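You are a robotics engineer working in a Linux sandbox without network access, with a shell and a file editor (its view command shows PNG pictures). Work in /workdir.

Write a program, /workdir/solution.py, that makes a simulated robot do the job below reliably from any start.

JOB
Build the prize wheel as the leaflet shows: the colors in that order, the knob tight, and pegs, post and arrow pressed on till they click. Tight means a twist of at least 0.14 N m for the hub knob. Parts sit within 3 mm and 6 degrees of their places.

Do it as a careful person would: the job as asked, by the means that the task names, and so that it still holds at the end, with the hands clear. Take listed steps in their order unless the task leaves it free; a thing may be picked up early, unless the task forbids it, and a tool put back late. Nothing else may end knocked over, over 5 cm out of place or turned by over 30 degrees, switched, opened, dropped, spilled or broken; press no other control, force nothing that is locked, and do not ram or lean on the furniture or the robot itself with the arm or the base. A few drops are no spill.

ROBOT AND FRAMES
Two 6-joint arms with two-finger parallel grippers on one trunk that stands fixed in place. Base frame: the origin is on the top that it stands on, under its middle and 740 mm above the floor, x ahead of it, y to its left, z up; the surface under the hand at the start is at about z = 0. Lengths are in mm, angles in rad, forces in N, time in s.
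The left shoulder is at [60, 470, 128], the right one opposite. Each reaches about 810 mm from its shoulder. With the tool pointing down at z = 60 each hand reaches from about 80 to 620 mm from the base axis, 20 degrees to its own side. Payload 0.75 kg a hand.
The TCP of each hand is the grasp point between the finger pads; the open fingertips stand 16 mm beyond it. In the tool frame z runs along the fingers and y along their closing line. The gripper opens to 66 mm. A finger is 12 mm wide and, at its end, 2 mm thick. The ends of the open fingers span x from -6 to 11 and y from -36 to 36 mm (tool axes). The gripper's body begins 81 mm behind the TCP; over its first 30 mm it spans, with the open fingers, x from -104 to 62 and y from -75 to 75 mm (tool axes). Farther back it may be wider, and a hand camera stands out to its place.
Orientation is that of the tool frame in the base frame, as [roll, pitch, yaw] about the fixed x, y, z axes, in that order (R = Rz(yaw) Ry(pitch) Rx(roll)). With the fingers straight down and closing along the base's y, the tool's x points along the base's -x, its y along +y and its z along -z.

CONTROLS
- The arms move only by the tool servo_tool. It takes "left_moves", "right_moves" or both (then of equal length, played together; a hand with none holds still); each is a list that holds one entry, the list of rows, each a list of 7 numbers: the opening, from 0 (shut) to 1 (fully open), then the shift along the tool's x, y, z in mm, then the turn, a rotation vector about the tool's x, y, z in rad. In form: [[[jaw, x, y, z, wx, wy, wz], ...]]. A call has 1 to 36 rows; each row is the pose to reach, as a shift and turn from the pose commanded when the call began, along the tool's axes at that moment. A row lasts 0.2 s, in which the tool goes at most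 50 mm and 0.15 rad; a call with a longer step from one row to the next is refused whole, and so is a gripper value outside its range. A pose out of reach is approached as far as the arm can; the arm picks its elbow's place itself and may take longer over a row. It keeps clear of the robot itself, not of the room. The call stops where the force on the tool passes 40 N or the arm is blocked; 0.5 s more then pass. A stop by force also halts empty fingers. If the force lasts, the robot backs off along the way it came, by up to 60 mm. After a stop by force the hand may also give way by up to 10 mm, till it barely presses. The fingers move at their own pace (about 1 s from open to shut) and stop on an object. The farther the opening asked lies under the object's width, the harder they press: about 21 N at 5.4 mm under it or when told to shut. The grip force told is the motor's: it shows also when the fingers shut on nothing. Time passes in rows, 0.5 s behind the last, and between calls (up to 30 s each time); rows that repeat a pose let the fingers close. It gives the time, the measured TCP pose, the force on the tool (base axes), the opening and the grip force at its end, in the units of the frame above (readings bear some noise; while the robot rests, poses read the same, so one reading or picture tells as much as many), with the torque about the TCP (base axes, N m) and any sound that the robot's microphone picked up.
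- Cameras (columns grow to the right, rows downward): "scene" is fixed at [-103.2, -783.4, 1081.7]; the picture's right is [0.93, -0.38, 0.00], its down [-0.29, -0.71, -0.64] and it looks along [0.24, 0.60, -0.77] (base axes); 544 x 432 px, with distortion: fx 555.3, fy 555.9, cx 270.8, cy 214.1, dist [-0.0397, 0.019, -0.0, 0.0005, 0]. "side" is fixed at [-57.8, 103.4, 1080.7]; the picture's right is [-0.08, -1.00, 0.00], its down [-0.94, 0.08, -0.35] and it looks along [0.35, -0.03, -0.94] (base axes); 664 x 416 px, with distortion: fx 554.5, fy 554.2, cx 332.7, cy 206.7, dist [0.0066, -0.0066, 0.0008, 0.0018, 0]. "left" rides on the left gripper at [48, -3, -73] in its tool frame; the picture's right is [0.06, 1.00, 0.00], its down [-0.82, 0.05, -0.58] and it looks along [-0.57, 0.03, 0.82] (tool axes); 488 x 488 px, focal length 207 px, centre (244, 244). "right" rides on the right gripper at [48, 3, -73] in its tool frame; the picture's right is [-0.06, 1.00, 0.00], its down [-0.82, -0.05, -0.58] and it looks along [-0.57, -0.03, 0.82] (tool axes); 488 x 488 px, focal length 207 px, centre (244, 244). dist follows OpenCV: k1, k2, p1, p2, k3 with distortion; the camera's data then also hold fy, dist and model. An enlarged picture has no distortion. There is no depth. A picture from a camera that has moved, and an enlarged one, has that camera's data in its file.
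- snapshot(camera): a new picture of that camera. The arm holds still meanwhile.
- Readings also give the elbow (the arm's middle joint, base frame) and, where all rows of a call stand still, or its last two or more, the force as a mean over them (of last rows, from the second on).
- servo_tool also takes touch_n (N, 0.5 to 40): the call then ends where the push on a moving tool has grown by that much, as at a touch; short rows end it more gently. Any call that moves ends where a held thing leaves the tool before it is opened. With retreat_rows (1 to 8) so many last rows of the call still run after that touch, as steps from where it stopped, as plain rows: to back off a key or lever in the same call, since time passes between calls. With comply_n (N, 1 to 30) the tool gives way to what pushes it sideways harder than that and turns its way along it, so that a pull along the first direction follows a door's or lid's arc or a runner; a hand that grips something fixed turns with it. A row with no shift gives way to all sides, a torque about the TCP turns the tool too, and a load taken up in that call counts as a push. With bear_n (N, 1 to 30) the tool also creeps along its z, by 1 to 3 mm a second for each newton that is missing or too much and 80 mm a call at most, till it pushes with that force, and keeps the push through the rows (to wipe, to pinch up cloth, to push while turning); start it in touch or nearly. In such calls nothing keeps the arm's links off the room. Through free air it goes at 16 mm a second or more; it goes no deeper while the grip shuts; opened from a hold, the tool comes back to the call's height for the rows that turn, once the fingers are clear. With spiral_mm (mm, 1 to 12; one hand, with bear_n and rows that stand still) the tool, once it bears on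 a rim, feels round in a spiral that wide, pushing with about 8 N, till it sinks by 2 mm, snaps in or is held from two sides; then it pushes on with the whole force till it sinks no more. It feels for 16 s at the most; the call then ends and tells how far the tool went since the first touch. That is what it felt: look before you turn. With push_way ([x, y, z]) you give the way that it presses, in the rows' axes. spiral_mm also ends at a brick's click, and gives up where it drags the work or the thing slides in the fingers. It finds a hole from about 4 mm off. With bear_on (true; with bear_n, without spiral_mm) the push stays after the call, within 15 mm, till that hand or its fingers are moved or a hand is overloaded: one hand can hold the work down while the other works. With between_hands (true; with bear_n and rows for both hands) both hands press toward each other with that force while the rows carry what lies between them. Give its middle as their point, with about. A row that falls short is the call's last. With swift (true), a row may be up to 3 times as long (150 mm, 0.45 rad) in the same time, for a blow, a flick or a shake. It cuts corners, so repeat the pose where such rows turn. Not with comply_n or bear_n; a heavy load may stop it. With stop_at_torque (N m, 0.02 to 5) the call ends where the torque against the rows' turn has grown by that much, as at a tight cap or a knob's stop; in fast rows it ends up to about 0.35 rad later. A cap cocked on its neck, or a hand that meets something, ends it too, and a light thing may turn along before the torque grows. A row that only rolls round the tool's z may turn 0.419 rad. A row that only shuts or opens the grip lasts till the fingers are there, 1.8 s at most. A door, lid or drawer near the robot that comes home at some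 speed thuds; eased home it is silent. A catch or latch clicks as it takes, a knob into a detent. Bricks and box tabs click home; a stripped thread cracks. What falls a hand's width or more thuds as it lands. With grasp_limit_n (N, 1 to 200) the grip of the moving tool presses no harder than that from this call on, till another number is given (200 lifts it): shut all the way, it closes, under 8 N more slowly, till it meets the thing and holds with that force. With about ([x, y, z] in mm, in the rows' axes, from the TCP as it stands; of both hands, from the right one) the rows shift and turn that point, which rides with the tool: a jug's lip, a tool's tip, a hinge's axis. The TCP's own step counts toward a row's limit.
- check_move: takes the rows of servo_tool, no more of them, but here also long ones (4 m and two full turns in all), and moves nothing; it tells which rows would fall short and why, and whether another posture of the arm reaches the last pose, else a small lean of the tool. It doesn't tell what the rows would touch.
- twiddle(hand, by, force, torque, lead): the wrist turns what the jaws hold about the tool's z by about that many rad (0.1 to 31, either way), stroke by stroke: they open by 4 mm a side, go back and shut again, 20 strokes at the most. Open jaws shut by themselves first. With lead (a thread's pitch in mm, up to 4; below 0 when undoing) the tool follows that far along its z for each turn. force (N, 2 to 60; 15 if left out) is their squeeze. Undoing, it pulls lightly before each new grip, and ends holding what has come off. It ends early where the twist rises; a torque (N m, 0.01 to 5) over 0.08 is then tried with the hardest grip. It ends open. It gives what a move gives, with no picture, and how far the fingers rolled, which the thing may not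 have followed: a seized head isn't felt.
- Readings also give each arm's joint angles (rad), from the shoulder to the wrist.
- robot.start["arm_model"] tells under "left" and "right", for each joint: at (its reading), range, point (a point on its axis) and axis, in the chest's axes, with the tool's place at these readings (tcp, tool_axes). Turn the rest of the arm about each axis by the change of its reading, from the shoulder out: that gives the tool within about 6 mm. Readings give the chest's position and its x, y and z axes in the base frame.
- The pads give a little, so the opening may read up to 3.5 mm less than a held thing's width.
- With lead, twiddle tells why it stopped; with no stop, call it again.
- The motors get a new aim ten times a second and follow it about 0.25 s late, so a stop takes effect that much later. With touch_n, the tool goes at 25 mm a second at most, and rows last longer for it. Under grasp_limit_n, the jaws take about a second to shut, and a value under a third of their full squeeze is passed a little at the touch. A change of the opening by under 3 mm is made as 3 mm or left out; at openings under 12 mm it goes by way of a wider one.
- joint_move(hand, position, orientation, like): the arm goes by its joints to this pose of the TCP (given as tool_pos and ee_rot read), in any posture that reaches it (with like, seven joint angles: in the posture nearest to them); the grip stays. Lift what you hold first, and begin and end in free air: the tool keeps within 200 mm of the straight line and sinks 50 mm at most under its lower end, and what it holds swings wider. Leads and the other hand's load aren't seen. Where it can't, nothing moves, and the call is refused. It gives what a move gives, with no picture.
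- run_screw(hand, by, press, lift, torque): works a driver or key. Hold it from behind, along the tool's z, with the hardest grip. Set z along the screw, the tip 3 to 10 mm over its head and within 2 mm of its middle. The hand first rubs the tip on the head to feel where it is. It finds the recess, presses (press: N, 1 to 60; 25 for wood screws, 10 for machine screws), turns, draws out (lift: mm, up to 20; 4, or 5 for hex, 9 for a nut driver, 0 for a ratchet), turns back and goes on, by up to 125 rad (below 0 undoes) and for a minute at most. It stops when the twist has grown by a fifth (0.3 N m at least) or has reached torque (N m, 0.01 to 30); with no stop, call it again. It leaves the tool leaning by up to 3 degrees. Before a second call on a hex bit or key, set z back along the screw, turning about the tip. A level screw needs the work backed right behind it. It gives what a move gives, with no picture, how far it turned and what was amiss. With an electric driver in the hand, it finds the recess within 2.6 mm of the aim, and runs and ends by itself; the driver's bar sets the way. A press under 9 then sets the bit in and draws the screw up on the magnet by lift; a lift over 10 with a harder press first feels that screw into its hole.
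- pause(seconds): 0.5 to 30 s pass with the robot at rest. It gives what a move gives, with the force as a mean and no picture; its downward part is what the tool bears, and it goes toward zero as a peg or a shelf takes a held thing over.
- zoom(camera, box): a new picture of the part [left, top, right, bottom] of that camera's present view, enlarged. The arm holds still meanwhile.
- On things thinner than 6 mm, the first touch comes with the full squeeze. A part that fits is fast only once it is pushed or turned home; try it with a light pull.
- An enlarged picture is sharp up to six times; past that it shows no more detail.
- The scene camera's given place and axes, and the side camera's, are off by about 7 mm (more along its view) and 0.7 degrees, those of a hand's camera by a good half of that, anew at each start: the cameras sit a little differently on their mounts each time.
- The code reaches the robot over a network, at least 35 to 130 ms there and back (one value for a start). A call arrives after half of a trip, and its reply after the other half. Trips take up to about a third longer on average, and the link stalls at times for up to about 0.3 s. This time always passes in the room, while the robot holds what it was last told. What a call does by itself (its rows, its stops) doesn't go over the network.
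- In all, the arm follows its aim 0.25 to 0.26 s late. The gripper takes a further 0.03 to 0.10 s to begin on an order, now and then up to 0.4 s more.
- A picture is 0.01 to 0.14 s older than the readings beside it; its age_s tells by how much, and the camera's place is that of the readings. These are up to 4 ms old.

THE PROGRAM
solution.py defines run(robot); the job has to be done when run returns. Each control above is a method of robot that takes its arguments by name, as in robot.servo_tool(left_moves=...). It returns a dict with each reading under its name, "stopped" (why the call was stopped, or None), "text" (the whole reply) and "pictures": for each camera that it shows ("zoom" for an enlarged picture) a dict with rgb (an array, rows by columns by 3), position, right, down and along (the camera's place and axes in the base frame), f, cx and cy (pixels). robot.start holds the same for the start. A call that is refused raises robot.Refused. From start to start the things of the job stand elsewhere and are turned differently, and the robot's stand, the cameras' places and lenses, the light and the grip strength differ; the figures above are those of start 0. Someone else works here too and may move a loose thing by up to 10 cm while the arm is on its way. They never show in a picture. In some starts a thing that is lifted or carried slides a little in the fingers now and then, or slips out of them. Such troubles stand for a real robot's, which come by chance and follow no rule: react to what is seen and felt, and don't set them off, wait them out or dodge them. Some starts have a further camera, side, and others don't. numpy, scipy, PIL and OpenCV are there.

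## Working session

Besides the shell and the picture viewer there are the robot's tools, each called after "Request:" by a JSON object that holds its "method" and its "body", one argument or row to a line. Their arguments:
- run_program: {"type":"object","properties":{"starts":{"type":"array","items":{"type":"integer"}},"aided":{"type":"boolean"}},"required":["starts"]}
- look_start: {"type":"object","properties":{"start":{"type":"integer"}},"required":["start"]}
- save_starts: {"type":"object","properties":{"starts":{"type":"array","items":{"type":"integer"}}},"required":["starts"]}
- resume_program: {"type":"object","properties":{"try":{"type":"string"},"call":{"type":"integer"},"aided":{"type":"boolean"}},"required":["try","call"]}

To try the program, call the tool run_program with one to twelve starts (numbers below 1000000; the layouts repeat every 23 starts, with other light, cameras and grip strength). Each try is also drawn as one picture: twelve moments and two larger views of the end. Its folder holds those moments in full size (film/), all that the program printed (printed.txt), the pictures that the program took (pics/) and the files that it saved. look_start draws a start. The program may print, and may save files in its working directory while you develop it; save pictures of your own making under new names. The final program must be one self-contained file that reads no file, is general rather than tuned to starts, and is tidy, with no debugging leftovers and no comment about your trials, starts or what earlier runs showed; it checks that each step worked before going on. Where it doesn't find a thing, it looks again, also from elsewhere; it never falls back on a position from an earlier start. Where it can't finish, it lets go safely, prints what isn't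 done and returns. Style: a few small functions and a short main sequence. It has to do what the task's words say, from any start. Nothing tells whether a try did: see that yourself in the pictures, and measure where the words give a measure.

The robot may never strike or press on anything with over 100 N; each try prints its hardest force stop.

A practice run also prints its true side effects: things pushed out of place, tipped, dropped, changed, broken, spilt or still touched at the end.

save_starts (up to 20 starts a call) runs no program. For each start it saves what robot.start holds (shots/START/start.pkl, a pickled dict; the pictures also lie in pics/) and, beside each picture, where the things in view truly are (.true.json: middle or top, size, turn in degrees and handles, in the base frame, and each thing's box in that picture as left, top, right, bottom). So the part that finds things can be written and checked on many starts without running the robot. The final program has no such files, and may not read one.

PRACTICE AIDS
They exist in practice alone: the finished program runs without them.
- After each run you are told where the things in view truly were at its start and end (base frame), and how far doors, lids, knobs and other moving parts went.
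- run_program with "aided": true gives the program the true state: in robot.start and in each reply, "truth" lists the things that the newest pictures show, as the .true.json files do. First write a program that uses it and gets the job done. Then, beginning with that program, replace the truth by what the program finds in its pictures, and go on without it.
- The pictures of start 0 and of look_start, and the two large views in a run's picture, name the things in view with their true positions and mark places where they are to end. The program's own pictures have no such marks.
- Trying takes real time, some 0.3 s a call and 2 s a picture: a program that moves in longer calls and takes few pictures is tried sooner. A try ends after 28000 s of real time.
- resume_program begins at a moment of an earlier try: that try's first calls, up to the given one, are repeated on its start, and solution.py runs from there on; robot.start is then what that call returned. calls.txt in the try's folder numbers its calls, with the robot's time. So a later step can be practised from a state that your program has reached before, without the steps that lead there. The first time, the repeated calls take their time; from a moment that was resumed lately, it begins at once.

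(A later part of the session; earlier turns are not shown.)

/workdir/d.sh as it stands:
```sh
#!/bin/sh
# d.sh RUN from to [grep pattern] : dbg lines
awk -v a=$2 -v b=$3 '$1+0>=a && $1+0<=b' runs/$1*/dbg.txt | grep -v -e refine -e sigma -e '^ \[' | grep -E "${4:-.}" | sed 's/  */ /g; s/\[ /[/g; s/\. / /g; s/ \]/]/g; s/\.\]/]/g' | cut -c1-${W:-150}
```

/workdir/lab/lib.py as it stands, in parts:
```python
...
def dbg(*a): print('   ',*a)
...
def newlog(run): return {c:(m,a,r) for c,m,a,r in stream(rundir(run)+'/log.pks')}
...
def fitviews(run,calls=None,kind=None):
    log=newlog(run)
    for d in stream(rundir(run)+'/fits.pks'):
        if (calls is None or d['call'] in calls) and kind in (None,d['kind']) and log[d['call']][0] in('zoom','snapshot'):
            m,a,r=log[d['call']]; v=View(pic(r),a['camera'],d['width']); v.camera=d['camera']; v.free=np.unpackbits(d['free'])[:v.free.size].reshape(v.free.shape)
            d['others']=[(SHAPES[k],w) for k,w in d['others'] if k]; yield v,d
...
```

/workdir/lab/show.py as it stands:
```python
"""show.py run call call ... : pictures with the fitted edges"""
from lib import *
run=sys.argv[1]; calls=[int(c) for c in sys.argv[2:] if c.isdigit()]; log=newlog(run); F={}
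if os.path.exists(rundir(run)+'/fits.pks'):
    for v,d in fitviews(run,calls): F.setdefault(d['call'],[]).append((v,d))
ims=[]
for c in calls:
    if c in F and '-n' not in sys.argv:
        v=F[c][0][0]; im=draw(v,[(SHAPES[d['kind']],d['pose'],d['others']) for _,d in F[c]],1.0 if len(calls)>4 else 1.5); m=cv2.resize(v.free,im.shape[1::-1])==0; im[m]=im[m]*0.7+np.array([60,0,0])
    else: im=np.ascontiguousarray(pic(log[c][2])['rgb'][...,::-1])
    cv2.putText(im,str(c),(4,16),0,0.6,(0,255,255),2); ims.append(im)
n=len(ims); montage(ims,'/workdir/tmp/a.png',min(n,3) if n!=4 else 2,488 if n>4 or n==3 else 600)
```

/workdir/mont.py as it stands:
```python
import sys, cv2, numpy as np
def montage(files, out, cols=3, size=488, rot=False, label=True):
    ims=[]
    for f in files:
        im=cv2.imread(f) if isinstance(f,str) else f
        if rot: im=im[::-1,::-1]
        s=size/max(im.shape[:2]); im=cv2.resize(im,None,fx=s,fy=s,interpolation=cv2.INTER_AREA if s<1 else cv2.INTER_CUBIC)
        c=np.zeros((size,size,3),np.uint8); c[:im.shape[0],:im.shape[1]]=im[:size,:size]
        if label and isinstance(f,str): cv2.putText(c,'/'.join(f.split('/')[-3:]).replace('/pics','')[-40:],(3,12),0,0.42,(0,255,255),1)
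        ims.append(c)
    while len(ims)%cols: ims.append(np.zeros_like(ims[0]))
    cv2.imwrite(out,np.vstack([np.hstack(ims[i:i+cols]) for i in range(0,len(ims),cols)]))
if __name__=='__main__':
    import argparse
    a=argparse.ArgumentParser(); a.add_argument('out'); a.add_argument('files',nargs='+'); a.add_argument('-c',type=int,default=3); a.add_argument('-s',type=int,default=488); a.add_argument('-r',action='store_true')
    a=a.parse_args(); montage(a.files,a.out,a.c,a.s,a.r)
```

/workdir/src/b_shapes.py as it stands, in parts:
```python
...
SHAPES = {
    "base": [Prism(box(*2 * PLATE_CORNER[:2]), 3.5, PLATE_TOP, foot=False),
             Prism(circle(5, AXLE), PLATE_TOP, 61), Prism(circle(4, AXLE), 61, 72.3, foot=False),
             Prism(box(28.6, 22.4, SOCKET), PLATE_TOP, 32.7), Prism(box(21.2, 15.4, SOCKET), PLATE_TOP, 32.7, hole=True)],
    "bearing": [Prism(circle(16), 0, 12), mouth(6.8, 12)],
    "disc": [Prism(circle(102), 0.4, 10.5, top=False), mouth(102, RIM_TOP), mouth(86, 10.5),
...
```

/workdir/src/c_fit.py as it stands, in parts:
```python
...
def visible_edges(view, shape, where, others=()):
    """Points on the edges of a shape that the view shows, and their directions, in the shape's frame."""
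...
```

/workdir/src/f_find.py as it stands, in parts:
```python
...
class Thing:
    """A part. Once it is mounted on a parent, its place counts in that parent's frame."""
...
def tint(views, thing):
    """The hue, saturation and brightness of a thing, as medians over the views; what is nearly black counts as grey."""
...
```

Request:
{"method": "run_program", "body": {
  "starts": [22,19,17,20,100,101,102,103,104,105,106],
  "aided": true
}}

```text
start 22: the program ran to its end; ended at 1966 s after 1072 calls; force stops 0; side effects: none; picture: runs/052_start22/film.png
truly, at the start (base frame, mm): wheel base middle [300.0, 26.0, 37.0], turned -94.0 degrees; thrust bearing middle [157.0, 75.0, 6.0], turned 108.0 degrees; prize wheel disc middle [392.0, 419.0, 15.0], turned 108.0 degrees; red wedge middle [369.0, -313.0, 7.0], turned 93.0 degrees; blue wedge middle [401.0, -194.0, 7.0], turned 26.0 degrees; yellow wedge middle [81.0, -123.0, 7.0], turned 13.0 degrees; purple wedge middle [564.0, -224.0, 7.0], turned -107.0 degrees; orange wedge middle [248.0, -193.0, 7.0], turned 136.0 degrees; green wedge middle [132.0, -242.0, 7.0], turned -43.0 degrees; wheel peg middle [485.0, 105.0, 7.0], turned 104.0 degrees; wheel peg middle [488.0, -156.0, 7.0], turned -175.0 degrees; wheel peg middle [358.0, 220.0, 7.0], turned 74.0 degrees; wheel peg middle [104.0, 6.0, 7.0], turned 95.0 degrees; wheel peg middle [421.0, -116.0, 7.0], turned -115.0 degrees; wheel peg middle [449.0, 140.0, 7.0], turned 51.0 degrees; hub knob middle [275.0, 231.0, 11.0], turned -133.0 degrees
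truly, at the end (base frame, mm): wheel base middle [300.0, 26.0, 37.0], turned -94.0 degrees; thrust bearing middle [303.0, 64.0, 24.0], turned 116.0 degrees; prize wheel disc middle [303.0, 64.0, 45.0], turned 86.0 degrees; red wedge middle [243.0, 67.0, 44.0], turned -94.0 degrees; blue wedge middle [269.0, 14.0, 44.0], turned -34.0 degrees; yellow wedge middle [329.0, 9.0, 44.0], turned 26.0 degrees; purple wedge middle [362.0, 60.0, 44.0], turned 86.0 degrees; orange wedge middle [337.0, 113.0, 44.0], turned 147.0 degrees; green wedge middle [276.0, 117.0, 44.0], turned -154.0 degrees; wheel peg middle [310.0, 157.0, 53.0], turned 69.0 degrees; wheel peg middle [381.0, 11.0, 53.0], turned 115.0 degrees; wheel peg middle [225.0, 116.0, 53.0], turned 178.0 degrees; wheel peg middle [388.0, 105.0, 53.0], turned 24.0 degrees; wheel peg middle [296.0, -30.0, 53.0], turned -168.0 degrees; wheel peg middle [219.0, 22.0, 53.0], turned -139.0 degrees; hub knob middle [303.0, 63.0, 72.0], turned -167.0 degrees
trouble with the peg: the right arm stopped in row 10 (right hand): the held thing left the tool; the commanded pose is now the measured one

start 19: the program ran to its end; ended at 2207 s after 1131 calls; force stops 0; side effects: none; picture: runs/052_start19/film.png
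truly, at the start (base frame, mm): wheel base middle [344.0, -30.0, 37.0], turned -178.0 degrees; thrust bearing middle [341.0, 486.0, 6.0], turned -79.0 degrees; prize wheel disc middle [352.0, 277.0, 15.0], turned -84.0 degrees; red wedge middle [167.0, -348.0, 7.0], turned -150.0 degrees; blue wedge middle [357.0, -184.0, 7.0], turned -163.0 degrees; yellow wedge middle [95.0, -112.0, 7.0], turned -115.0 degrees; purple wedge middle [507.0, -201.0, 7.0], turned 49.0 degrees; orange wedge middle [5.0, -108.0, 7.0], turned -84.0 degrees; green wedge middle [215.0, -220.0, 7.0], turned -108.0 degrees; wheel peg middle [9.0, 316.0, 7.0], turned 48.0 degrees; wheel peg middle [181.0, 153.0, 7.0], turned 83.0 degrees; wheel peg middle [418.0, 97.0, 7.0], turned 53.0 degrees; wheel peg middle [177.0, -28.0, 7.0], turned 102.0 degrees; wheel peg middle [219.0, 102.0, 7.0], turned -2.0 degrees; wheel peg middle [-36.0, -242.0, 7.0], turned -130.0 degrees; hub knob middle [159.0, 204.0, 11.0], turned 31.0 degrees
truly, at the end (base frame, mm): wheel base middle [320.0, -53.0, 37.0], turned 179.0 degrees; thrust bearing middle [358.0, -53.0, 24.0], turned 140.0 degrees; prize wheel disc middle [358.0, -54.0, 45.0], turned -63.0 degrees; red wedge middle [361.0, 7.0, 44.0], turned 177.0 degrees; blue wedge middle [308.0, -20.0, 44.0], turned -123.0 degrees; yellow wedge middle [305.0, -80.0, 44.0], turned -63.0 degrees; purple wedge middle [355.0, -113.0, 44.0], turned -4.0 degrees; orange wedge middle [407.0, -87.0, 44.0], turned 57.0 degrees; green wedge middle [411.0, -26.0, 44.0], turned 116.0 degrees; wheel peg middle [409.0, 25.0, 53.0], turned 100.0 degrees; wheel peg middle [264.0, -48.0, 53.0], turned -169.0 degrees; wheel peg middle [316.0, 31.0, 53.0], turned 88.0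 degrees; wheel peg middle [400.0, -138.0, 53.0], turned -59.0 degrees; wheel peg middle [306.0, -132.0, 53.0], turned -112.0 degrees; wheel peg middle [451.0, -59.0, 53.0], turned -76.0 degrees; hub knob middle [358.0, -54.0, 72.0], turned -71.0 degrees
trouble with the peg: no hand can mount the peg

start 17: the program ran to its end; ended at 1795 s after 1046 calls; force stops 0; side effects: none; picture: runs/052_start17/film.png
truly, at the start (base frame, mm): wheel base middle [353.0, -27.0, 37.0], turned -172.0 degrees; thrust bearing middle [113.0, 294.0, 6.0], turned -39.0 degrees; prize wheel disc middle [415.0, 256.0, 15.0], turned -94.0 degrees; red wedge middle [123.0, -340.0, 7.0], turned -178.0 degrees; blue wedge middle [421.0, -337.0, 7.0], turned 160.0 degrees; yellow wedge middle [329.0, -220.0, 7.0], turned 112.0 degrees; purple wedge middle [296.0, -362.0, 7.0], turned -90.0 degrees; orange wedge middle [79.0, -107.0, 7.0], turned -164.0 degrees; green wedge middle [513.0, -436.0, 7.0], turned 13.0 degrees; wheel peg middle [94.0, 67.0, 7.0], turned -139.0 degrees; wheel peg middle [259.0, -176.0, 7.0], turned 99.0 degrees; wheel peg middle [343.0, 121.0, 7.0], turned 178.0 degrees; wheel peg middle [187.0, -231.0, 7.0], turned -168.0 degrees; wheel peg middle [103.0, -12.0, 7.0], turned -94.0 degrees; wheel peg middle [182.0, -185.0, 7.0], turned -101.0 degrees; hub knob middle [168.0, 4.0, 11.0], turned 41.0 degrees
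truly, at the end (base frame, mm): wheel base middle [353.0, -27.0, 37.0], turned -172.0 degrees; thrust bearing middle [390.0, -22.0, 24.0], turned -177.0 degrees; prize wheel disc middle [389.0, -22.0, 45.0], turned -176.0 degrees; red wedge middle [385.0, 37.0, 44.0], turned -176.0 degrees; blue wedge middle [336.0, 3.0, 44.0], turned -116.0 degrees; yellow wedge middle [340.0, -56.0, 44.0], turned -56.0 degrees; purple wedge middle [393.0, -82.0, 44.0], turned 4.0 degrees; orange wedge middle [443.0, -49.0, 44.0], turned 65.0 degrees; green wedge middle [439.0, 11.0, 44.0], turned 124.0 degrees; wheel peg middle [296.0, -29.0, 53.0], turned 167.0 degrees; wheel peg middle [430.0, 62.0, 53.0], turned 65.0 degrees; wheel peg middle [336.0, 56.0, 53.0], turned 136.0 degrees; wheel peg middle [442.0, -100.0, 53.0], turned -40.0 degrees; wheel peg middle [348.0, -107.0, 53.0], turned -81.0 degrees; wheel peg middle [483.0, -16.0, 53.0], turned -99.0 degrees; hub knob middle [390.0, -22.0, 72.0], turned 22.0 degrees

start 20: the program ran to its end; ended at 2502 s after 1203 calls; force stops 0; side effects: none; picture: runs/052_start20/film.png
truly, at the start (base frame, mm): wheel base middle [413.0, 41.0, 37.0], turned -99.0 degrees; thrust bearing middle [149.0, 137.0, 6.0], turned 7.0 degrees; prize wheel disc middle [426.0, 392.0, 15.0], turned -83.0 degrees; red wedge middle [252.0, -278.0, 7.0], turned -152.0 degrees; blue wedge middle [561.0, -312.0, 7.0], turned 78.0 degrees; yellow wedge middle [255.0, -148.0, 7.0], turned -87.0 degrees; purple wedge middle [390.0, -256.0, 7.0], turned 65.0 degrees; orange wedge middle [45.0, -179.0, 7.0], turned -156.0 degrees; green wedge middle [442.0, -368.0, 7.0], turned 2.0 degrees; wheel peg middle [317.0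, -134.0, 7.0], turned -78.0 degrees; wheel peg middle [275.0, 73.0, 7.0], turned -44.0 degrees; wheel peg middle [254.0, 431.0, 7.0], turned 34.0 degrees; wheel peg middle [70.0, 145.0, 7.0], turned 82.0 degrees; wheel peg middle [100.0, 7.0, 7.0], turned -64.0 degrees; wheel peg middle [258.0, 178.0, 7.0], turned 19.0 degrees; hub knob middle [264.0, 509.0, 11.0], turned 26.0 degrees
truly, at the end (base frame, mm): wheel base middle [390.0, 63.0, 37.0], turned -92.0 degrees; thrust bearing middle [392.0, 100.0, 24.0], turned 35.0 degrees; prize wheel disc middle [392.0, 100.0, 45.0], turned -97.0 degrees; red wedge middle [333.0, 107.0, 44.0], turned -97.0 degrees; blue wedge middle [356.0, 52.0, 44.0], turned -37.0 degrees; yellow wedge middle [415.0, 45.0, 44.0], turned 23.0 degrees; purple wedge middle [451.0, 92.0, 44.0], turned 82.0 degrees; orange wedge middle [428.0, 148.0, 44.0], turned 143.0 degrees; green wedge middle [369.0, 155.0, 44.0], turned -157.0 degrees; wheel peg middle [380.0, 7.0, 53.0], turned -141.0 degrees; wheel peg middle [467.0, 43.0, 53.0], turned -72.0 degrees; wheel peg middle [404.0, 193.0, 53.0], turned 63.0 degrees; wheel peg middle [478.0, 136.0, 53.0], turned 175.0 degrees; wheel peg middle [305.0, 64.0, 53.0], turned -153.0 degrees; wheel peg middle [317.0, 157.0, 54.0], turned 170.0 degrees; hub knob middle [392.0, 100.0, 72.0], turned -8.0 degrees
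trouble with the peg: no hand can mount the peg
trouble with the peg: no hand gets at the peg
trouble with the post: there is no room for the post
trouble with the post: there is no room for the post
trouble with the post: there is no room for the post
trouble with the post: there is no room for the post
trouble with the post: there is no room for the post
trouble with the post: there is no room for the post
trouble with the post: there is no room for the post
trouble with the post: there is no room for the post
not done: 1 x post
not done: 1 x arrow

start 100: the program ran to its end; ended at 1694 s after 1068 calls; force stops 0; side effects: none; picture: runs/052_start100/film.png
truly, at the start (base frame, mm): wheel base middle [387.0, -14.0, 37.0], turned 88.0 degrees; thrust bearing middle [95.0, 52.0, 6.0], turned 6.0 degrees; prize wheel disc middle [368.0, 235.0, 15.0], turned -89.0 degrees; red wedge middle [236.0, -316.0, 7.0], turned -102.0 degrees; blue wedge middle [378.0, -220.0, 7.0], turned -178.0 degrees; yellow wedge middle [124.0, -62.0, 7.0], turned 160.0 degrees; purple wedge middle [444.0, -409.0, 7.0], turned 131.0 degrees; orange wedge middle [100.0, -243.0, 7.0], turned 157.0 degrees; green wedge middle [321.0, -376.0, 7.0], turned -89.0 degrees; wheel peg middle [233.0, 125.0, 7.0], turned 44.0 degrees; wheel peg middle [289.0, -212.0, 7.0], turned 108.0 degrees; wheel peg middle [402.0, -297.0, 7.0], turned 157.0 degrees; wheel peg middle [246.0, -187.0, 7.0], turned -90.0 degrees; wheel peg middle [219.0, -62.0, 7.0], turned 97.0 degrees; wheel peg middle [471.0, -280.0, 7.0], turned 13.0 degrees; hub knob middle [181.0, 60.0, 11.0], turned 101.0 degrees
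truly, at the end (base frame, mm): wheel base middle [387.0, -14.0, 37.0], turned 88.0 degrees; thrust bearing middle [385.0, -51.0, 24.0], turned 37.0 degrees; prize wheel disc middle [385.0, -51.0, 45.0], turned 33.0 degrees; red wedge middle [444.0, -48.0, 44.0], turned 92.0 degrees; blue wedge middle [413.0, 2.0, 44.0], turned 152.0 degrees; yellow wedge middle [353.0, 0.0, 44.0], turned -147.0 degrees; purple wedge middle [326.0, -54.0, 44.0], turned -87.0 degrees; orange wedge middle [358.0, -104.0, 44.0], turned -28.0 degrees; green wedge middle [417.0, -101.0, 44.0], turned 32.0 degrees; wheel peg middle [464.0, 0.0, 53.0], turned 81.0 degrees; wheel peg middle [389.0, -145.0, 53.0], turned -57.0 degrees; wheel peg middle [469.0, -94.0, 53.0], turned -26.0 degrees; wheel peg middle [306.0, -102.0, 53.0], turned 164.0 degrees; wheel peg middle [381.0, 43.0, 53.0], turned 82.0 degrees; wheel peg middle [301.0, -8.0, 53.0], turned 171.0 degrees; hub knob middle [385.0, -51.0, 72.0], turned 90.0 degrees
trouble with the peg: the right arm stopped in row 14 (right hand): the held thing left the tool; the commanded pose is now the measured one

start 101: the program ran to its end; ended at 2248 s after 1265 calls; force stops 0; side effects: none; picture: runs/052_start101/film.png
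truly, at the start (base frame, mm): wheel base middle [341.0, 24.0, 37.0], turned -67.0 degrees; thrust bearing middle [141.0, 247.0, 6.0], turned 38.0 degrees; prize wheel disc middle [325.0, 314.0, 15.0], turned -95.0 degrees; red wedge middle [74.0, -327.0, 7.0], turned 45.0 degrees; blue wedge middle [5.0, -173.0, 7.0], turned -22.0 degrees; yellow wedge middle [218.0, -199.0, 7.0], turned -86.0 degrees; purple wedge middle [172.0, -31.0, 7.0], turned -92.0 degrees; orange wedge middle [236.0, -400.0, 7.0], turned -154.0 degrees; green wedge middle [378.0, -253.0, 7.0], turned 14.0 degrees; wheel peg middle [288.0, -213.0, 7.0], turned 65.0 degrees; wheel peg middle [352.0, -176.0, 7.0], turned -80.0 degrees; wheel peg middle [12.0, 226.0, 7.0], turned -164.0 degrees; wheel peg middle [99.0, 19.0, 7.0], turned -52.0 degrees; wheel peg middle [282.0, -326.0, 7.0], turned 168.0 degrees; wheel peg middle [172.0, 126.0, 7.0], turned 0.0 degrees; hub knob middle [129.0, 78.0, 11.0], turned -118.0 degrees
truly, at the end (base frame, mm): wheel base middle [341.0, 24.0, 37.0], turned -67.0 degrees; thrust bearing middle [326.0, 59.0, 24.0], turned 61.0 degrees; prize wheel disc middle [326.0, 59.0, 45.0], turned -125.0 degrees; red wedge middle [271.0, 33.0, 44.0], turned -65.0 degrees; blue wedge middle [321.0, -1.0, 44.0], turned -5.0 degrees; yellow wedge middle [374.0, 24.0, 44.0], turned 55.0 degrees; purple wedge middle [380.0, 83.0, 44.0], turned 114.0 degrees; orange wedge middle [331.0, 118.0, 44.0], turned 175.0 degrees; green wedge middle [277.0, 93.0, 44.0], turned -125.0 degrees; wheel peg middle [419.0, 50.0, 53.0], turned -139.0 degrees; wheel peg middle [365.0, -27.0, 53.0], turned -67.0 degrees; wheel peg middle [271.0, -18.0, 53.0], turned -172.0 degrees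; wheel peg middle [380.0, 135.0, 53.0], turned 30.0 degrees; wheel peg middle [232.0, 68.0, 53.0], turned 178.0 degrees; wheel peg middle [287.0, 144.0, 53.0], turned 104.0 degrees; hub knob middle [326.0, 59.0, 72.0], turned -78.0 degrees
trouble with the peg: no hand gets at the peg
trouble with the peg: no hand gets at the peg

start 102: the program ran to its end; ended at 2772 s after 1485 calls; force stops 0; side effects: none; picture: runs/052_start102/film.png
truly, at the start (base frame, mm): wheel base middle [340.0, -53.0, 37.0], turned -90.0 degrees; thrust bearing middle [251.0, 411.0, 6.0], turned 55.0 degrees; prize wheel disc middle [448.0, 329.0, 15.0], turned 13.0 degrees; red wedge middle [336.0, -230.0, 7.0], turned 16.0 degrees; blue wedge middle [476.0, -53.0, 7.0], turned -84.0 degrees; yellow wedge middle [37.0, -340.0, 7.0], turned 167.0 degrees; purple wedge middle [461.0, -275.0, 7.0], turned 14.0 degrees; orange wedge middle [589.0, -322.0, 7.0], turned -140.0 degrees; green wedge middle [59.0, -131.0, 7.0], turned 91.0 degrees; wheel peg middle [137.0, -87.0, 7.0], turned -112.0 degrees; wheel peg middle [118.0, 119.0, 7.0], turned -20.0 degrees; wheel peg middle [171.0, -34.0, 7.0], turned 80.0 degrees; wheel peg middle [293.0, 193.0, 7.0], turned -41.0 degrees; wheel peg middle [222.0, -27.0, 7.0], turned 132.0 degrees; wheel peg middle [180.0, 89.0, 7.0], turned -19.0 degrees; hub knob middle [267.0, 125.0, 11.0], turned 29.0 degrees
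truly, at the end (base frame, mm): wheel base middle [340.0, -53.0, 37.0], turned -90.0 degrees; thrust bearing middle [340.0, -15.0, 24.0], turned -97.0 degrees; prize wheel disc middle [340.0, -16.0, 45.0], turned 28.0 degrees; red wedge middle [280.0, -13.0, 44.0], turned -92.0 degrees; blue wedge middle [308.0, -66.0, 44.0], turned -32.0 degrees; yellow wedge middle [367.0, -69.0, 44.0], turned 28.0 degrees; purple wedge middle [399.0, -18.0, 44.0], turned 88.0 degrees; orange wedge middle [371.0, 35.0, 44.0], turned 148.0 degrees; green wedge middle [311.0, 38.0, 44.0], turned -152.0 degrees; wheel peg middle [420.0, -65.0, 53.0], turned -64.0 degrees; wheel peg middle [337.0, -110.0, 53.0], turned -96.0 degrees; wheel peg middle [343.0, 78.0, 53.0], turned 65.0 degrees; wheel peg middle [335.0, 218.0, 6.0], turned -148.0 degrees; wheel peg middle [257.0, -60.0, 53.0], turned -154.0 degrees; wheel peg middle [423.0, 29.0, 53.0], turned 74.0 degrees; hub knob middle [340.0, -15.0, 72.0], turned -29.0 degrees
trouble with the orange wedge: the right arm stopped in row 8 (right hand): the held thing left the tool; the commanded pose is now the measured one
trouble with the peg: no hand gets at the peg
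trouble with the peg: no hand gets at the peg
trouble with the peg: no hand gets at the peg
trouble with the peg: no hand gets at the peg
trouble with the peg: no hand gets at the peg
trouble with the peg: no hand gets at the peg
trouble with the peg: no hand gets at the peg
trouble with the peg: no hand gets at the peg
not done: 1 x peg
not done: 1 x post
not done: 1 x arrow

start 103: the program ran to its end; ended at 2250 s after 1199 calls; force stops 0; side effects: none; picture: runs/052_start103/film.png
truly, at the start (base frame, mm): wheel base middle [379.0, 57.0, 37.0], turned 57.0 degrees; thrust bearing middle [9.0, 177.0, 6.0], turned -4.0 degrees; prize wheel disc middle [401.0, 380.0, 15.0], turned 1.0 degrees; red wedge middle [76.0, -106.0, 7.0], turned -179.0 degrees; blue wedge middle [509.0, -238.0, 7.0], turned -167.0 degrees; yellow wedge middle [155.0, 14.0, 7.0], turned -106.0 degrees; purple wedge middle [223.0, -205.0, 7.0], turned 102.0 degrees; orange wedge middle [382.0, -177.0, 7.0], turned -19.0 degrees; green wedge middle [536.0, -359.0, 7.0], turned 165.0 degrees; wheel peg middle [108.0, 135.0, 7.0], turned -115.0 degrees; wheel peg middle [169.0, 140.0, 7.0], turned 92.0 degrees; wheel peg middle [108.0, 90.0, 7.0], turned -107.0 degrees; wheel peg middle [249.0, 270.0, 7.0], turned 59.0 degrees; wheel peg middle [267.0, -289.0, 7.0], turned -93.0 degrees; wheel peg middle [154.0, -349.0, 7.0], turned -44.0 degrees; hub knob middle [85.0, 212.0, 11.0], turned -176.0 degrees
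truly, at the end (base frame, mm): wheel base middle [359.0, 79.0, 37.0], turned 52.0 degrees; thrust bearing middle [336.0, 49.0, 24.0], turned 85.0 degrees; prize wheel disc middle [336.0, 49.0, 45.0], turned -66.0 degrees; red wedge middle [384.0, 14.0, 44.0], turned 54.0 degrees; blue wedge middle [390.0, 75.0, 44.0], turned 114.0 degrees; yellow wedge middle [342.0, 108.0, 44.0], turned 174.0 degrees; purple wedge middle [288.0, 84.0, 44.0], turned -126.0 degrees; orange wedge middle [282.0, 25.0, 44.0], turned -66.0 degrees; green wedge middle [330.0, -11.0, 44.0], turned -6.0 degrees; wheel peg middle [429.0, 40.0, 53.0], turned -113.0 degrees; wheel peg middle [242.0, 59.0, 53.0], turned -171.0 degrees; wheel peg middle [374.0, -37.0, 53.0], turned -120.0 degrees; wheel peg middle [391.0, 125.0, 53.0], turned 55.0 degrees; wheel peg middle [297.0, 135.0, 53.0], turned 70.0 degrees; wheel peg middle [281.0, -27.0, 53.0], turned -170.0 degrees; hub knob middle [336.0, 49.0, 72.0], turned -141.0 degrees
trouble with the purple wedge: the purple wedge is not on its seat
trouble with the peg: no hand gets at the peg
trouble with the peg: no hand can mount the peg

start 104: the program ran to its end; ended at 2143 s after 1104 calls; force stops 0; side effects: none; picture: runs/052_start104/film.png
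truly, at the start (base frame, mm): wheel base middle [340.0, -53.0, 37.0], turned -90.0 degrees; thrust bearing middle [203.0, -63.0, 6.0], turned -33.0 degrees; prize wheel disc middle [401.0, 262.0, 15.0], turned 164.0 degrees; red wedge middle [177.0, -376.0, 7.0], turned 80.0 degrees; blue wedge middle [460.0, -245.0, 7.0], turned 124.0 degrees; yellow wedge middle [80.0, -128.0, 7.0], turned 90.0 degrees; purple wedge middle [419.0, -399.0, 7.0], turned 78.0 degrees; orange wedge middle [320.0, -248.0, 7.0], turned 96.0 degrees; green wedge middle [329.0, -433.0, 7.0], turned -92.0 degrees; wheel peg middle [134.0, -32.0, 7.0], turned 31.0 degrees; wheel peg middle [202.0, -192.0, 7.0], turned 177.0 degrees; wheel peg middle [510.0, -49.0, 7.0], turned -138.0 degrees; wheel peg middle [351.0, -332.0, 7.0], turned 56.0 degrees; wheel peg middle [201.0, 15.0, 7.0], turned 45.0 degrees; wheel peg middle [229.0, 225.0, 7.0], turned -138.0 degrees; hub knob middle [52.0, 197.0, 11.0], turned -59.0 degrees
truly, at the end (base frame, mm): wheel base middle [340.0, -53.0, 37.0], turned -90.0 degrees; thrust bearing middle [340.0, -15.0, 24.0], turned -52.0 degrees; prize wheel disc middle [340.0, -15.0, 45.0], turned 89.0 degrees; red wedge middle [281.0, -14.0, 44.0], turned -91.0 degrees; blue wedge middle [309.0, -66.0, 44.0], turned -31.0 degrees; yellow wedge middle [369.0, -67.0, 44.0], turned 29.0 degrees; purple wedge middle [400.0, -16.0, 44.0], turned 89.0 degrees; orange wedge middle [371.0, 36.0, 44.0], turned 149.0 degrees; green wedge middle [311.0, 36.0, 44.0], turned -151.0 degrees; wheel peg middle [341.0, 79.0, 53.0], turned 70.0 degrees; wheel peg middle [421.0, -63.0, 53.0], turned -44.0 degrees; wheel peg middle [339.0, -109.0, 53.0], turned -60.0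 degrees; wheel peg middle [422.0, 31.0, 53.0], turned 59.0 degrees; wheel peg middle [259.0, 33.0, 53.0], turned 165.0 degrees; wheel peg middle [258.0, -61.0, 53.0], turned 179.0 degrees; hub knob middle [340.0, -15.0, 72.0], turned -43.0 degrees
trouble with the peg: no hand gets at the peg
trouble with the peg: no hand gets at the peg

start 105: the program ran to its end; ended at 1670 s after 1071 calls; force stops 0; side effects: none; picture: runs/052_start105/film.png
truly, at the start (base frame, mm): wheel base middle [314.0, -12.0, 37.0], turned -90.0 degrees; thrust bearing middle [502.0, -75.0, 6.0], turned -67.0 degrees; prize wheel disc middle [371.0, 242.0, 15.0], turned -85.0 degrees; red wedge middle [274.0, -413.0, 7.0], turned 43.0 degrees; blue wedge middle [355.0, -239.0, 7.0], turned 69.0 degrees; yellow wedge middle [244.0, -217.0, 7.0], turned 74.0 degrees; purple wedge middle [608.0, -308.0, 7.0], turned 0.0 degrees; orange wedge middle [425.0, -484.0, 7.0], turned 174.0 degrees; green wedge middle [48.0, -107.0, 7.0], turned -159.0 degrees; wheel peg middle [81.0, 253.0, 7.0], turned 53.0 degrees; wheel peg middle [147.0, 157.0, 7.0], turned -4.0 degrees; wheel peg middle [98.0, -225.0, 7.0], turned 144.0 degrees; wheel peg middle [194.0, -112.0, 7.0], turned 94.0 degrees; wheel peg middle [452.0, -218.0, 7.0], turned -150.0 degrees; wheel peg middle [164.0, 87.0, 7.0], turned -66.0 degrees; hub knob middle [173.0, 364.0, 11.0], turned 2.0 degrees
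truly, at the end (base frame, mm): wheel base middle [314.0, -12.0, 37.0], turned -90.0 degrees; thrust bearing middle [314.0, 26.0, 24.0], turned -70.0 degrees; prize wheel disc middle [314.0, 26.0, 45.0], turned -83.0 degrees; red wedge middle [255.0, 19.0, 44.0], turned -83.0 degrees; blue wedge middle [291.0, -29.0, 44.0], turned -23.0 degrees; yellow wedge middle [350.0, -21.0, 44.0], turned 37.0 degrees; purple wedge middle [374.0, 33.0, 44.0], turned 97.0 degrees; orange wedge middle [337.0, 81.0, 44.0], turned 157.0 degrees; green wedge middle [278.0, 73.0, 44.0], turned -143.0 degrees; wheel peg middle [227.0, 62.0, 53.0], turned 141.0 degrees; wheel peg middle [302.0, 119.0, 53.0], turned 64.0 degrees; wheel peg middle [401.0, -10.0, 53.0], turned -50.0 degrees; wheel peg middle [389.0, 83.0, 53.0], turned 70.0 degrees; wheel peg middle [239.0, -31.0, 53.0], turned -179.0 degrees; wheel peg middle [326.0, -67.0, 53.0], turned -83.0 degrees; hub knob middle [314.0, 26.0, 72.0], turned -38.0 degrees

start 106: the program ran to its end; ended at 1882 s after 1109 calls; force stops 0; side effects: none; picture: runs/052_start106/film.png
truly, at the start (base frame, mm): wheel base middle [317.0, 55.0, 37.0], turned -95.0 degrees; thrust bearing middle [451.0, 207.0, 6.0], turned -135.0 degrees; prize wheel disc middle [404.0, 367.0, 15.0], turned -78.0 degrees; red wedge middle [99.0, -162.0, 7.0], turned 76.0 degrees; blue wedge middle [387.0, -130.0, 7.0], turned 177.0 degrees; yellow wedge middle [545.0, -236.0, 7.0], turned -98.0 degrees; purple wedge middle [224.0, -177.0, 7.0], turned -58.0 degrees; orange wedge middle [126.0, -337.0, 7.0], turned 128.0 degrees; green wedge middle [255.0, -306.0, 7.0], turned -1.0 degrees; wheel peg middle [295.0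, -182.0, 7.0], turned -98.0 degrees; wheel peg middle [144.0, 240.0, 7.0], turned 168.0 degrees; wheel peg middle [386.0, -264.0, 7.0], turned 152.0 degrees; wheel peg middle [468.0, -18.0, 7.0], turned 142.0 degrees; wheel peg middle [121.0, 60.0, 7.0], turned 149.0 degrees; wheel peg middle [367.0, -336.0, 7.0], turned 81.0 degrees; hub knob middle [41.0, 336.0, 11.0], turned -94.0 degrees
truly, at the end (base frame, mm): wheel base middle [317.0, 55.0, 37.0], turned -95.0 degrees; thrust bearing middle [320.0, 92.0, 24.0], turned -154.0 degrees; prize wheel disc middle [320.0, 92.0, 45.0], turned -96.0 degrees; red wedge middle [261.0, 98.0, 44.0], turned -97.0 degrees; blue wedge middle [284.0, 44.0, 44.0], turned -36.0 degrees; yellow wedge middle [344.0, 37.0, 44.0], turned 23.0 degrees; purple wedge middle [379.0, 86.0, 44.0], turned 84.0 degrees; orange wedge middle [356.0, 140.0, 44.0], turned 144.0 degrees; green wedge middle [296.0, 147.0, 44.0], turned -156.0 degrees; wheel peg middle [396.0, 36.0, 53.0], turned -68.0 degrees; wheel peg middle [406.0, 130.0, 53.0], turned 54.0 degrees; wheel peg middle [309.0, -1.0, 53.0], turned -64.0 degrees; wheel peg middle [244.0, 148.0, 54.0], turned 173.0 degrees; wheel peg middle [234.0, 54.0, 53.0], turned -160.0 degrees; wheel peg middle [331.0, 185.0, 53.0], turned 69.0 degrees; hub knob middle [320.0, 92.0, 72.0], turned -16.0 degrees
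trouble with the disc: the disc sits badly in the hand
trouble with the blue wedge: the blue wedge is not on its seat
```

```bash
cd /workdir; for s in 102 101 104 103 20; do echo "== $s"; c=$(grep -m1 "TROUBLE no hand gets" runs/052_start$s/dbg.txt | awk '{print $1}'); W=170 ./d.sh 052_start$s $((c-45)) $c 'plan|examine|found|TROUB' | tail -14; done
```

```text
== 102
 982 examine peg 125 0.95 [0.19 -0.34 0.18 -0 -0 0]
 987 plan peg left 20 4.9 ('RELAY', array([320.47, 335.5]))
 989 examine peg 30 0.21 [-4 -9.11 0.68 -0 -0 -0.02]
 991 found again? peg [300 225] [288.79 202.48 6.48] 0.81
 993 examine peg 123 0.93 [0.59 0.17 -0.82 0 0 -0]
 995 examine peg 129 0.96 [-0.39 0.14 -0.03 -0 -0 0]
1002 examine peg 6 0.04 [-4.7 -7.25 0.88 -0 -0 -0.1]
1004 found again? peg [315 225] [289.83 202.55 6.46] 0.81
1006 examine peg 119 0.92 [0.5 0.24 -0.78 0 0 0.02]
1008 examine peg 125 0.93 [-0.25 0.22 0.06 -0 -0 0]
1015 examine peg 6 0.04 [2.29 9.44 0.75 -0 -0 -0.09]
1017 found again? peg [270 180] [286.52 199.44 6.49] 0.85
1019 examine peg 119 0.9 [-16.38 14.05 -0.73 0 -0 3.04]
1019 TROUBLE no hand gets at the peg
== 101
 931 examine peg 135 0.99 [-0.24 -0.13 0.06 -0 0 -0]
 938 examine peg 132 0.96 [-2.48 -0.94 0.16 0 -0 0.02]
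 945 examine peg 25 0.28 [18.89 29.31 0.73 -0 -0 3.12]
 947 found again? peg [285 -210] [307.22 -204.22 6.47] 0.88
 949 examine peg 132 0.97 [0.1 0.32 -0.7 -0 0 -0.03]
 951 examine peg 133 0.97 [0.08 0.3 0.02 0 -0 0]
 958 examine peg 23 0.25 [0.54 24.12 0.72 0 0 3.13]
 960 found again? peg [330 -225] [310.27 -211.14 6.47] 0.88
 962 examine peg 130 0.96 [-0.13 0.92 -0.8 0 0 -0.05]
 964 examine peg 135 0.99 [-0.14 -0.01 -0.07 0 0 -0]
 969 TROUBLE no hand gets at the peg
== 104
 652 examine peg 126 0.93 [-0.33 0.14 0.09 0 -0 -0]
 659 examine peg 131 0.97 [3.77 -1.29 -0.05 -0 0 -0]
 666 examine peg 10 0.07 [-1.45 7.03 0.79 0 -0 0.08]
 668 found again? peg [375 -330] [369.61 -305.51 6.49] 0.8
 670 examine peg 130 0.96 [-16.08 -15.47 -0.85 -0 -0 -3.08]
 672 examine peg 127 0.94 [-0.13 -0.01 0.03 0 -0 -0]
 679 examine peg 16 0.12 [9.45 -3.26 0.83 0 -0 0.02]
 681 found again? peg [345 -285] [362.74 -300.24 6.47] 0.79
 683 examine peg 130 0.96 [0.43 -0.06 -0.75 -0 0 -0.02]
 685 examine peg 132 0.98 [-0.06 -0.2 0.06 -0 0 0]
 690 TROUBLE no hand gets at the peg
== 103
 545 plan peg left 5 2.3 
 549 examine peg 141 0.99 [10.23 19.33 -0.99 -0 -0 -3.04]
 552 examine peg 134 0.98 [0.49 -0.31 0.14 0 0 -0]
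 559 examine peg 134 0.99 [3.12 -4.37 -0.02 0 -0 0.02]
 566 examine peg 135 0.99 [2.71 0.26 -0.16 -0 0 -0]
 573 examine peg 79 0.58 [-9.13 -2.06 0.88 -0 0 0.09]
 575 found again? peg [120 150] [105.33 150.59 6.48] 0.89
 577 examine peg 131 0.97 [-0.23 -0.05 -0.72 -0 0 0.08]
 579 examine peg 133 0.98 [0.17 -0.02 -0.2 0 -0 -0]
 584 TROUBLE no hand gets at the peg
== 20
 846 examine peg 91 1.0 [0.24 -0.15 -0.29 -0 -0 0]
 848 examine peg 91 1.0 [-0.5 0.15 0.08 0 -0 0]
 855 examine peg 17 0.18 [-0.95 7.3 0.88 0 0 0.03]
 857 found again? peg [90 120] [68.27 130.07 6.48] 0.9
 859 examine peg 91 1.0 [0.55 0.2 -0.77 -0 0 0.05]
 861 examine peg 93 1.0 [0.03 0.07 -0 0 0 0]
 868 examine peg 93 1.0 [-2.83 2.16 -0.13 0 -0 -0]
 875 examine peg 28 0.31 [4.78 -4.76 0.95 0 -0 -0.02]
 877 found again? peg [60 120] [78.26 111.58 6.48] 0.88
 879 examine peg 91 1.0 [0.17 0.36 -0.71 -0 0 0.04]
 881 examine peg 91 1.0 [0.12 -0.09 -0.13 -0 0 -0]
 886 TROUBLE no hand gets at the peg
```

```bash
cd /workdir && W=200 ./d.sh 052_start20 700 1300 'post|slide|TROUB|drag' | head -40; grep -m1 "base(" runs/052_start20/dbg.txt
```

```text
 803 TROUBLE no hand can mount the peg
 826 slide left [-26.8 26.68 0] [('wheel base', [413.0, 41.0, 37.0], -99.0, 0), ('hub knob', [419.0, 78.0, 72.0], -14.0, 0)]
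 848 drag peg left 0.13 [20.3 -23.08 0] [0 -0 -1]
 861 drag peg left 0.34 [21.69 -25.41 0] [0 0 -1]
 868 drag peg left 0.45 [-27.22 12.84 0] [0 0 -1]
 881 drag peg left 0.34 [26.83 -21.91 0] [0 0 -1]
 886 TROUBLE no hand gets at the peg
 920 drag peg left 1.14 [-33.13 -6.39 0] [-0.25 0 -0.97]
 933 drag peg left 0.33 [30.02 -0.56 0] [0 0 -1]
 995 examine post 76 0.35 [-6.74 0.45 -0.06 -0 -0 -0.02]
1010 found again? post [586.92 72.62] [308.86 159.25 6.88] 0.74
1012 examine post 58 0.7 [0.64 -9.46 0.03 0 0 -0.12]
1014 examine post 64 0.86 [0.06 4.91 -0.03 -0 -0 -0.07]
1014 TROUBLE there is no room for the post
1035 examine post 38 0.9 [26.81 55.01 0.02 -0 0 3.09]
1037 examine post 37 0.92 [-25.07 -49.7 -0.02 -0 0 3.13]
1037 TROUBLE there is no room for the post
1058 examine post 45 0.94 [0.42 2.36 0.01 0 0 -0.02]
1060 examine post 37 0.88 [0.79 1.11 -0.01 -0 -0 -0.01]
1060 TROUBLE there is no room for the post
1081 examine post 32 0.84 [0 1.14 -0.12 0 0 -0.05]
1083 examine post 30 0.81 [0.59 0.78 0.09 -0 -0 0]
1083 TROUBLE there is no room for the post
1104 examine post 40 0.98 [-1.15 -2.48 0.04 -0 -0 0.05]
1106 examine post 33 0.89 [0.67 0.85 -0.08 0 0 -0.03]
1106 TROUBLE there is no room for the post
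1127 examine post 29 0.83 [30.86 52.74 0.07 0 -0 3.13]
1129 examine post 38 0.95 [-30.9 -51.63 -0.07 -0 -0 3.13]
1129 TROUBLE there is no room for the post
1150 examine post 37 0.84 [0.3 1.32 -0.02 0 0 -0.02]
1152 examine post 5 1.0 [4.78 -2.1 0.09 -0 -0 0.01]
1154 found again? post [322.85 162.13] [340.9 178.86 26.02] 0.93
1156 examine post 37 0.9 [2.72 0.29 -0.19 -0.01 -0.01 0]
1158 examine post 70 0.92 [-0.08 0.46 -0.13 0.01 0.01 -0]
1158 TROUBLE there is no room for the post
1179 examine post 70 0.93 [0.07 -0.43 0.3 -0 0.01 -0]
1181 examine post 69 0.91 [0.16 0.2 0.83 -0 0 0]
1181 TROUBLE there is no room for the post
1202 examine post 67 0.89 [0.08 0.15 0.45 0 -0.02 0]
  71 base(414,42)1.00 disc(423,394)0.94 red wedge(257,-278)1.00 yellow wedge(258,-147)0.99 orange wedge(48,-181)0.99 purple wedge(394,-254)0.98 blue wedge(567,-310)0.92 green wedge(448,-367)0.91 arrow(199,269)0.92 knob(259,509)1.00 bearing(149,136)0.96 peg(100,5)0.94 peg(250,431)0.93 peg(319,-133)0.90 peg(257,177)0.88 peg(274,73)0.88 peg(70,143)0.82 post(586,72)0.91 []
```

```bash
cd /workdir && W=200 ./d.sh 052_start20 955 1012 | grep -v "push\|hover" | head -40; cd lab; cat > s9.py <<'EOF'
from lib import *
log=newlog('052_start20'); last=None
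for c in sorted(log):
    T=log[c][2].get('truth') or []; T=T['things'] if isinstance(T,dict) else T
    p=[(t['centre'],t['yaw'],t['tilt']) for t in T if 'post' in t['name']]
    if p and p!=last: print(c,log[c][0],p); last=p
EOF
python3 s9.py | head -20; python3 show.py 052_start20 995 1012
```

```text
 956 hold peg 114 0.99 [0.81 -0.68 0 -0 -0.01 -0] 11.7 
 958 hold peg 114 0.99 [0.86 -0.6 -0.01 -0 -0 -0] 11.7 
 962 CHECKPOINT peg cpu 293
 962 plan peg left 1 4.6 
 967 examine peg 94 1.0 [3.47 0.44 -0.89 0 -0 0]
 970 examine peg 109 1.0 [-0.3 0.14 1.44 -0 0 0]
 973 sink [0.1 -0.03 0.15]
 974 grip 11.5 28.7
 976 hold peg 68 1.0 [0.08 0.01 -0.09 -0 -0 0] 11.5 
 978 hold peg 67 1.0 [0.16 -0.01 -0.23 -0 -0.01 0] 11.5 
 979 locate disc 189 0.95 [0.32 0.18 0.21 -0 -0 0]
 981 hold peg 67 1.0 [0.01 0.02 0.04 -0 -0.01 0] 11.5 
 982 locate disc 439 0.93 [-0.43 -0.14 0.15 -0.01 0 -0]
 990 TEXT servo_tool heard: snap
 993 CHECKPOINT peg cpu 297
 995 examine post 76 0.35 [-6.74 0.45 -0.06 -0 -0 -0.02]
1010 found again? post [586.92 72.62] [308.86 159.25 6.88] 0.74
1012 examine post 58 0.7 [0.64 -9.46 0.03 0 0 -0.12]
```

View /workdir/tmp/a.png

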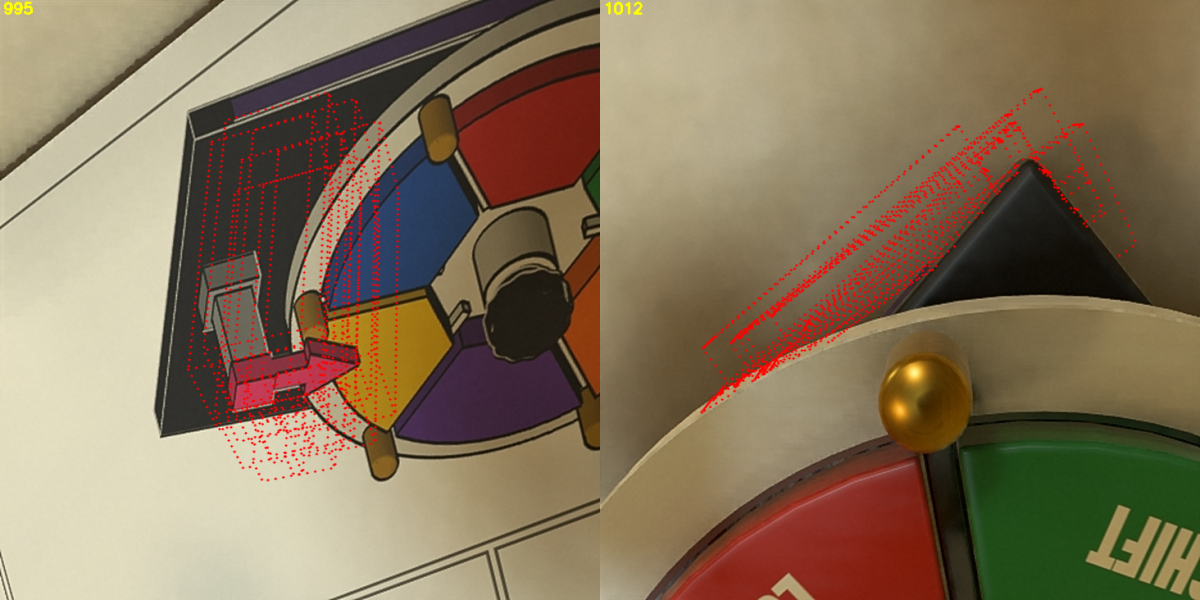

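```bash
cd /workdir && for k in post bearing arrow knob disc wedge; do echo -n "$k: "; cat runs/04[2-6]_*/dbg.txt runs/052_start{1,22}*/dbg.txt 2>/dev/null | grep -E "examine ([a-z]+ )?$k " | sed -E 's/.* ([0-9]+) ([01]\.[0-9]+) \[.*/\1 \2/' | python3 -c "
import sys,numpy as np
a=np.array([l.split() for l in sys.stdin],float); a=a[a[:,1]>0.6]; print(len(a),np.percentile(a[:,1],[0,1,3,10,50]).round(2),np.percentile(a[:,0],[0,1,3,10,50]))"; done
cd lab; cat > s10.py <<'EOF'
from lib import *
import re,collections
out=collections.defaultdict(list)
for d in sorted(glob.glob('/workdir/runs/046_*')+glob.glob('/workdir/runs/052_*')):
    run=d.split('/')[-1]; ex={}
    for l in open(d+'/dbg.txt'):
        m=re.match(r'\s*(\d+) examine (?:\w+ )??(post|bearing|arrow|knob|disc|wedge|peg) (\d+) ([\d.]+) ',l)
        if m and float(m[4])>0.68: ex[int(m[1])]=(m[2],int(m[3]),float(m[4]))
    best={}
    for v,f in fitviews(run,set(ex)):
        if f['kind']==ex[f['call']][0]: best.setdefault(f['call'],(v,f))
    for c,(v,f) in best.items():
        k=f['kind']; vis=len(visible_edges(v,SHAPES[k],f['pose'],f['others'])[0])/max(1,len(visible_edges(v,SHAPES[k],f['pose'])[0]))
        out[k].append((vis,ex[c][2],*tint([v],Thing(k,f['pose'])),run,c))
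for k,R in out.items():
    print(k,len(R),'vis',np.percentile([r[0] for r in R],[0,1,3,10,50]))
    print('   ',[(r[5][1:3]+r[5][9:],r[6],round(r[0],2)) for r in sorted(R)[:14] if r[0]<0.8])
for r in sorted(out['post'],key=lambda r:-r[3])[:40]: print(r[5],r[6],np.round(r[:5],2))
EOF
python3 s10.py
```

```text
post: 137 [0.71 0.75 0.81 0.84 0.91] [ 68.    78.44  95.24 145.   174.  ]
bearing: 98 [0.74 0.79 0.82 0.88 0.97] [141.   149.73 157.46 179.7  235.5 ]
arrow: 106 [0.68 0.72 0.76 0.81 0.9 ] [ 66.   71.8 158.3 193.  231. ]
knob: 111 [0.91 0.92 0.93 0.95 0.99] [117.  117.2 121.6 145.  177. ]
disc: 101 [0.88 0.89 0.9  0.93 0.96] [409. 413. 420. 429. 545.]
wedge: 650 [0.73 0.81 0.84 0.89 0.98] [107.   128.   148.41 164.   204.  ]
bearing 58 vis [1. 1. 1. 1. 1.]
    []
peg 618 vis [0.    0.185 0.442 1.    1.   ]
    [('4622', 1021, 0.0), ('4622', 991, 0.0), ('4622', 838, 0.05), ('4622', 1274, 0.08), ('4622', 1330, 0.08), ('4622', 877, 0.09), ('4622', 1373, 0.18), ('4622', 849, 0.22), ('4622', 1381, 0.24), ('4622', 1303, 0.26), ('4622', 1052, 0.31), ('4622', 1252, 0.34), ('4622', 847, 0.38), ('4622', 953, 0.43)]
disc 58 vis [1. 1. 1. 1. 1.]
    []
knob 63 vis [1. 1. 1. 1. 1.]
    []
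wedge 359 vis [1. 1. 1. 1. 1.]
    []
post 68 vis [0.081 0.14  0.17  0.204 1.   ]
    [('5220', 1127, 0.08), ('5220', 1037, 0.17), ('5220', 1106, 0.17), ('5220', 1083, 0.19), ('5220', 1081, 0.19), ('5220', 1129, 0.2), ('5220', 1104, 0.2), ('5220', 1060, 0.21), ('5220', 1152, 0.21), ('5220', 1035, 0.22), ('5220', 1058, 0.22), ('5220', 1150, 0.23), ('5220', 1014, 0.35), ('5220', 1179, 0.36)]
arrow 58 vis [1. 1. 1. 1. 1.]
    []
046_start35 882 [ 1.    0.95 37.6   0.6   0.49]
052_start20 1156 [  0.38   0.9  116.33   0.6    0.32]
046_start39 1187 [ 1.    0.92 40.    0.59  0.32]
052_start20 1158 [  0.37   0.92 117.45   0.57   0.32]
052_start20 1202 [  0.36   0.89 118.72   0.57   0.33]
052_start20 1181 [  0.36   0.91 118.7    0.55   0.33]
052_start20 1179 [  0.36   0.93 121.33   0.54   0.33]
052_start104 983 [ 1.    0.91 36.59  0.54  0.29]
046_start17 1066 [ 1.    0.97 41.05  0.5   0.27]
052_start105 1000 [ 1.    0.98 34.8   0.48  0.41]
046_start36 1019 [ 1.    0.99 30.    0.47  0.49]
052_start100 997 [ 1.    0.94 35.68  0.41  0.36]
052_start106 1020 [ 1.    0.89 30.97  0.41  0.27]
052_start22 76 [ 1.    0.91 32.9   0.41  0.27]
046_start35 879 [ 1.    0.93 34.29  0.4   0.48]
052_start22 987 [ 1.    0.94 31.03  0.38  0.25]
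046_start38 928 [ 1.    0.9  37.71  0.35  0.39]
052_start104 980 [ 1.    0.93 33.33  0.35  0.29]
052_start106 1023 [ 1.    0.9  28.89  0.35  0.24]
052_start22 984 [ 1.    0.93 34.62  0.34  0.27]
052_start100 1000 [ 1.    0.89 36.77  0.32  0.38]
052_start104 70 [ 1.    0.9  44.35  0.3   0.3 ]
052_start17 940 [ 1.    0.95 38.18  0.29  0.28]
046_start37 1026 [ 1.    0.9  38.18  0.29  0.24]
052_start103 1106 [ 1.    0.99 26.9   0.28  0.41]
052_start20 1037 [ 0.17  0.92 38.57  0.27  0.61]
046_start36 1016 [ 1.    0.94 26.15  0.26  0.59]
052_start20 1129 [ 0.2   0.95 42.35  0.24  0.56]
052_start103 1103 [ 1.    0.88 26.9   0.24  0.48]
046_start20 62 [ 1.    0.86 43.33  0.24  0.29]
046_start37 1023 [ 1.    0.92 33.33  0.24  0.3 ]
052_start101 1161 [ 1.    0.93 40.    0.23  0.3 ]
052_start17 943 [ 1.    0.97 33.33  0.22  0.32]
046_start18 812 [ 1.    0.93 35.29  0.22  0.31]
046_start38 925 [ 1.    0.8  28.7   0.2   0.46]
052_start101 1143 [ 1.    0.88 32.    0.2   0.28]
052_start101 1164 [ 1.    0.93 48.    0.2   0.25]
052_start101 1146 [ 1.    0.85 36.92  0.17  0.23]
052_start105 997 [ 1.    0.93 28.42  0.16  0.48]
046_start17 1063 [ 1.    0.94 36.92  0.15  0.35]
```

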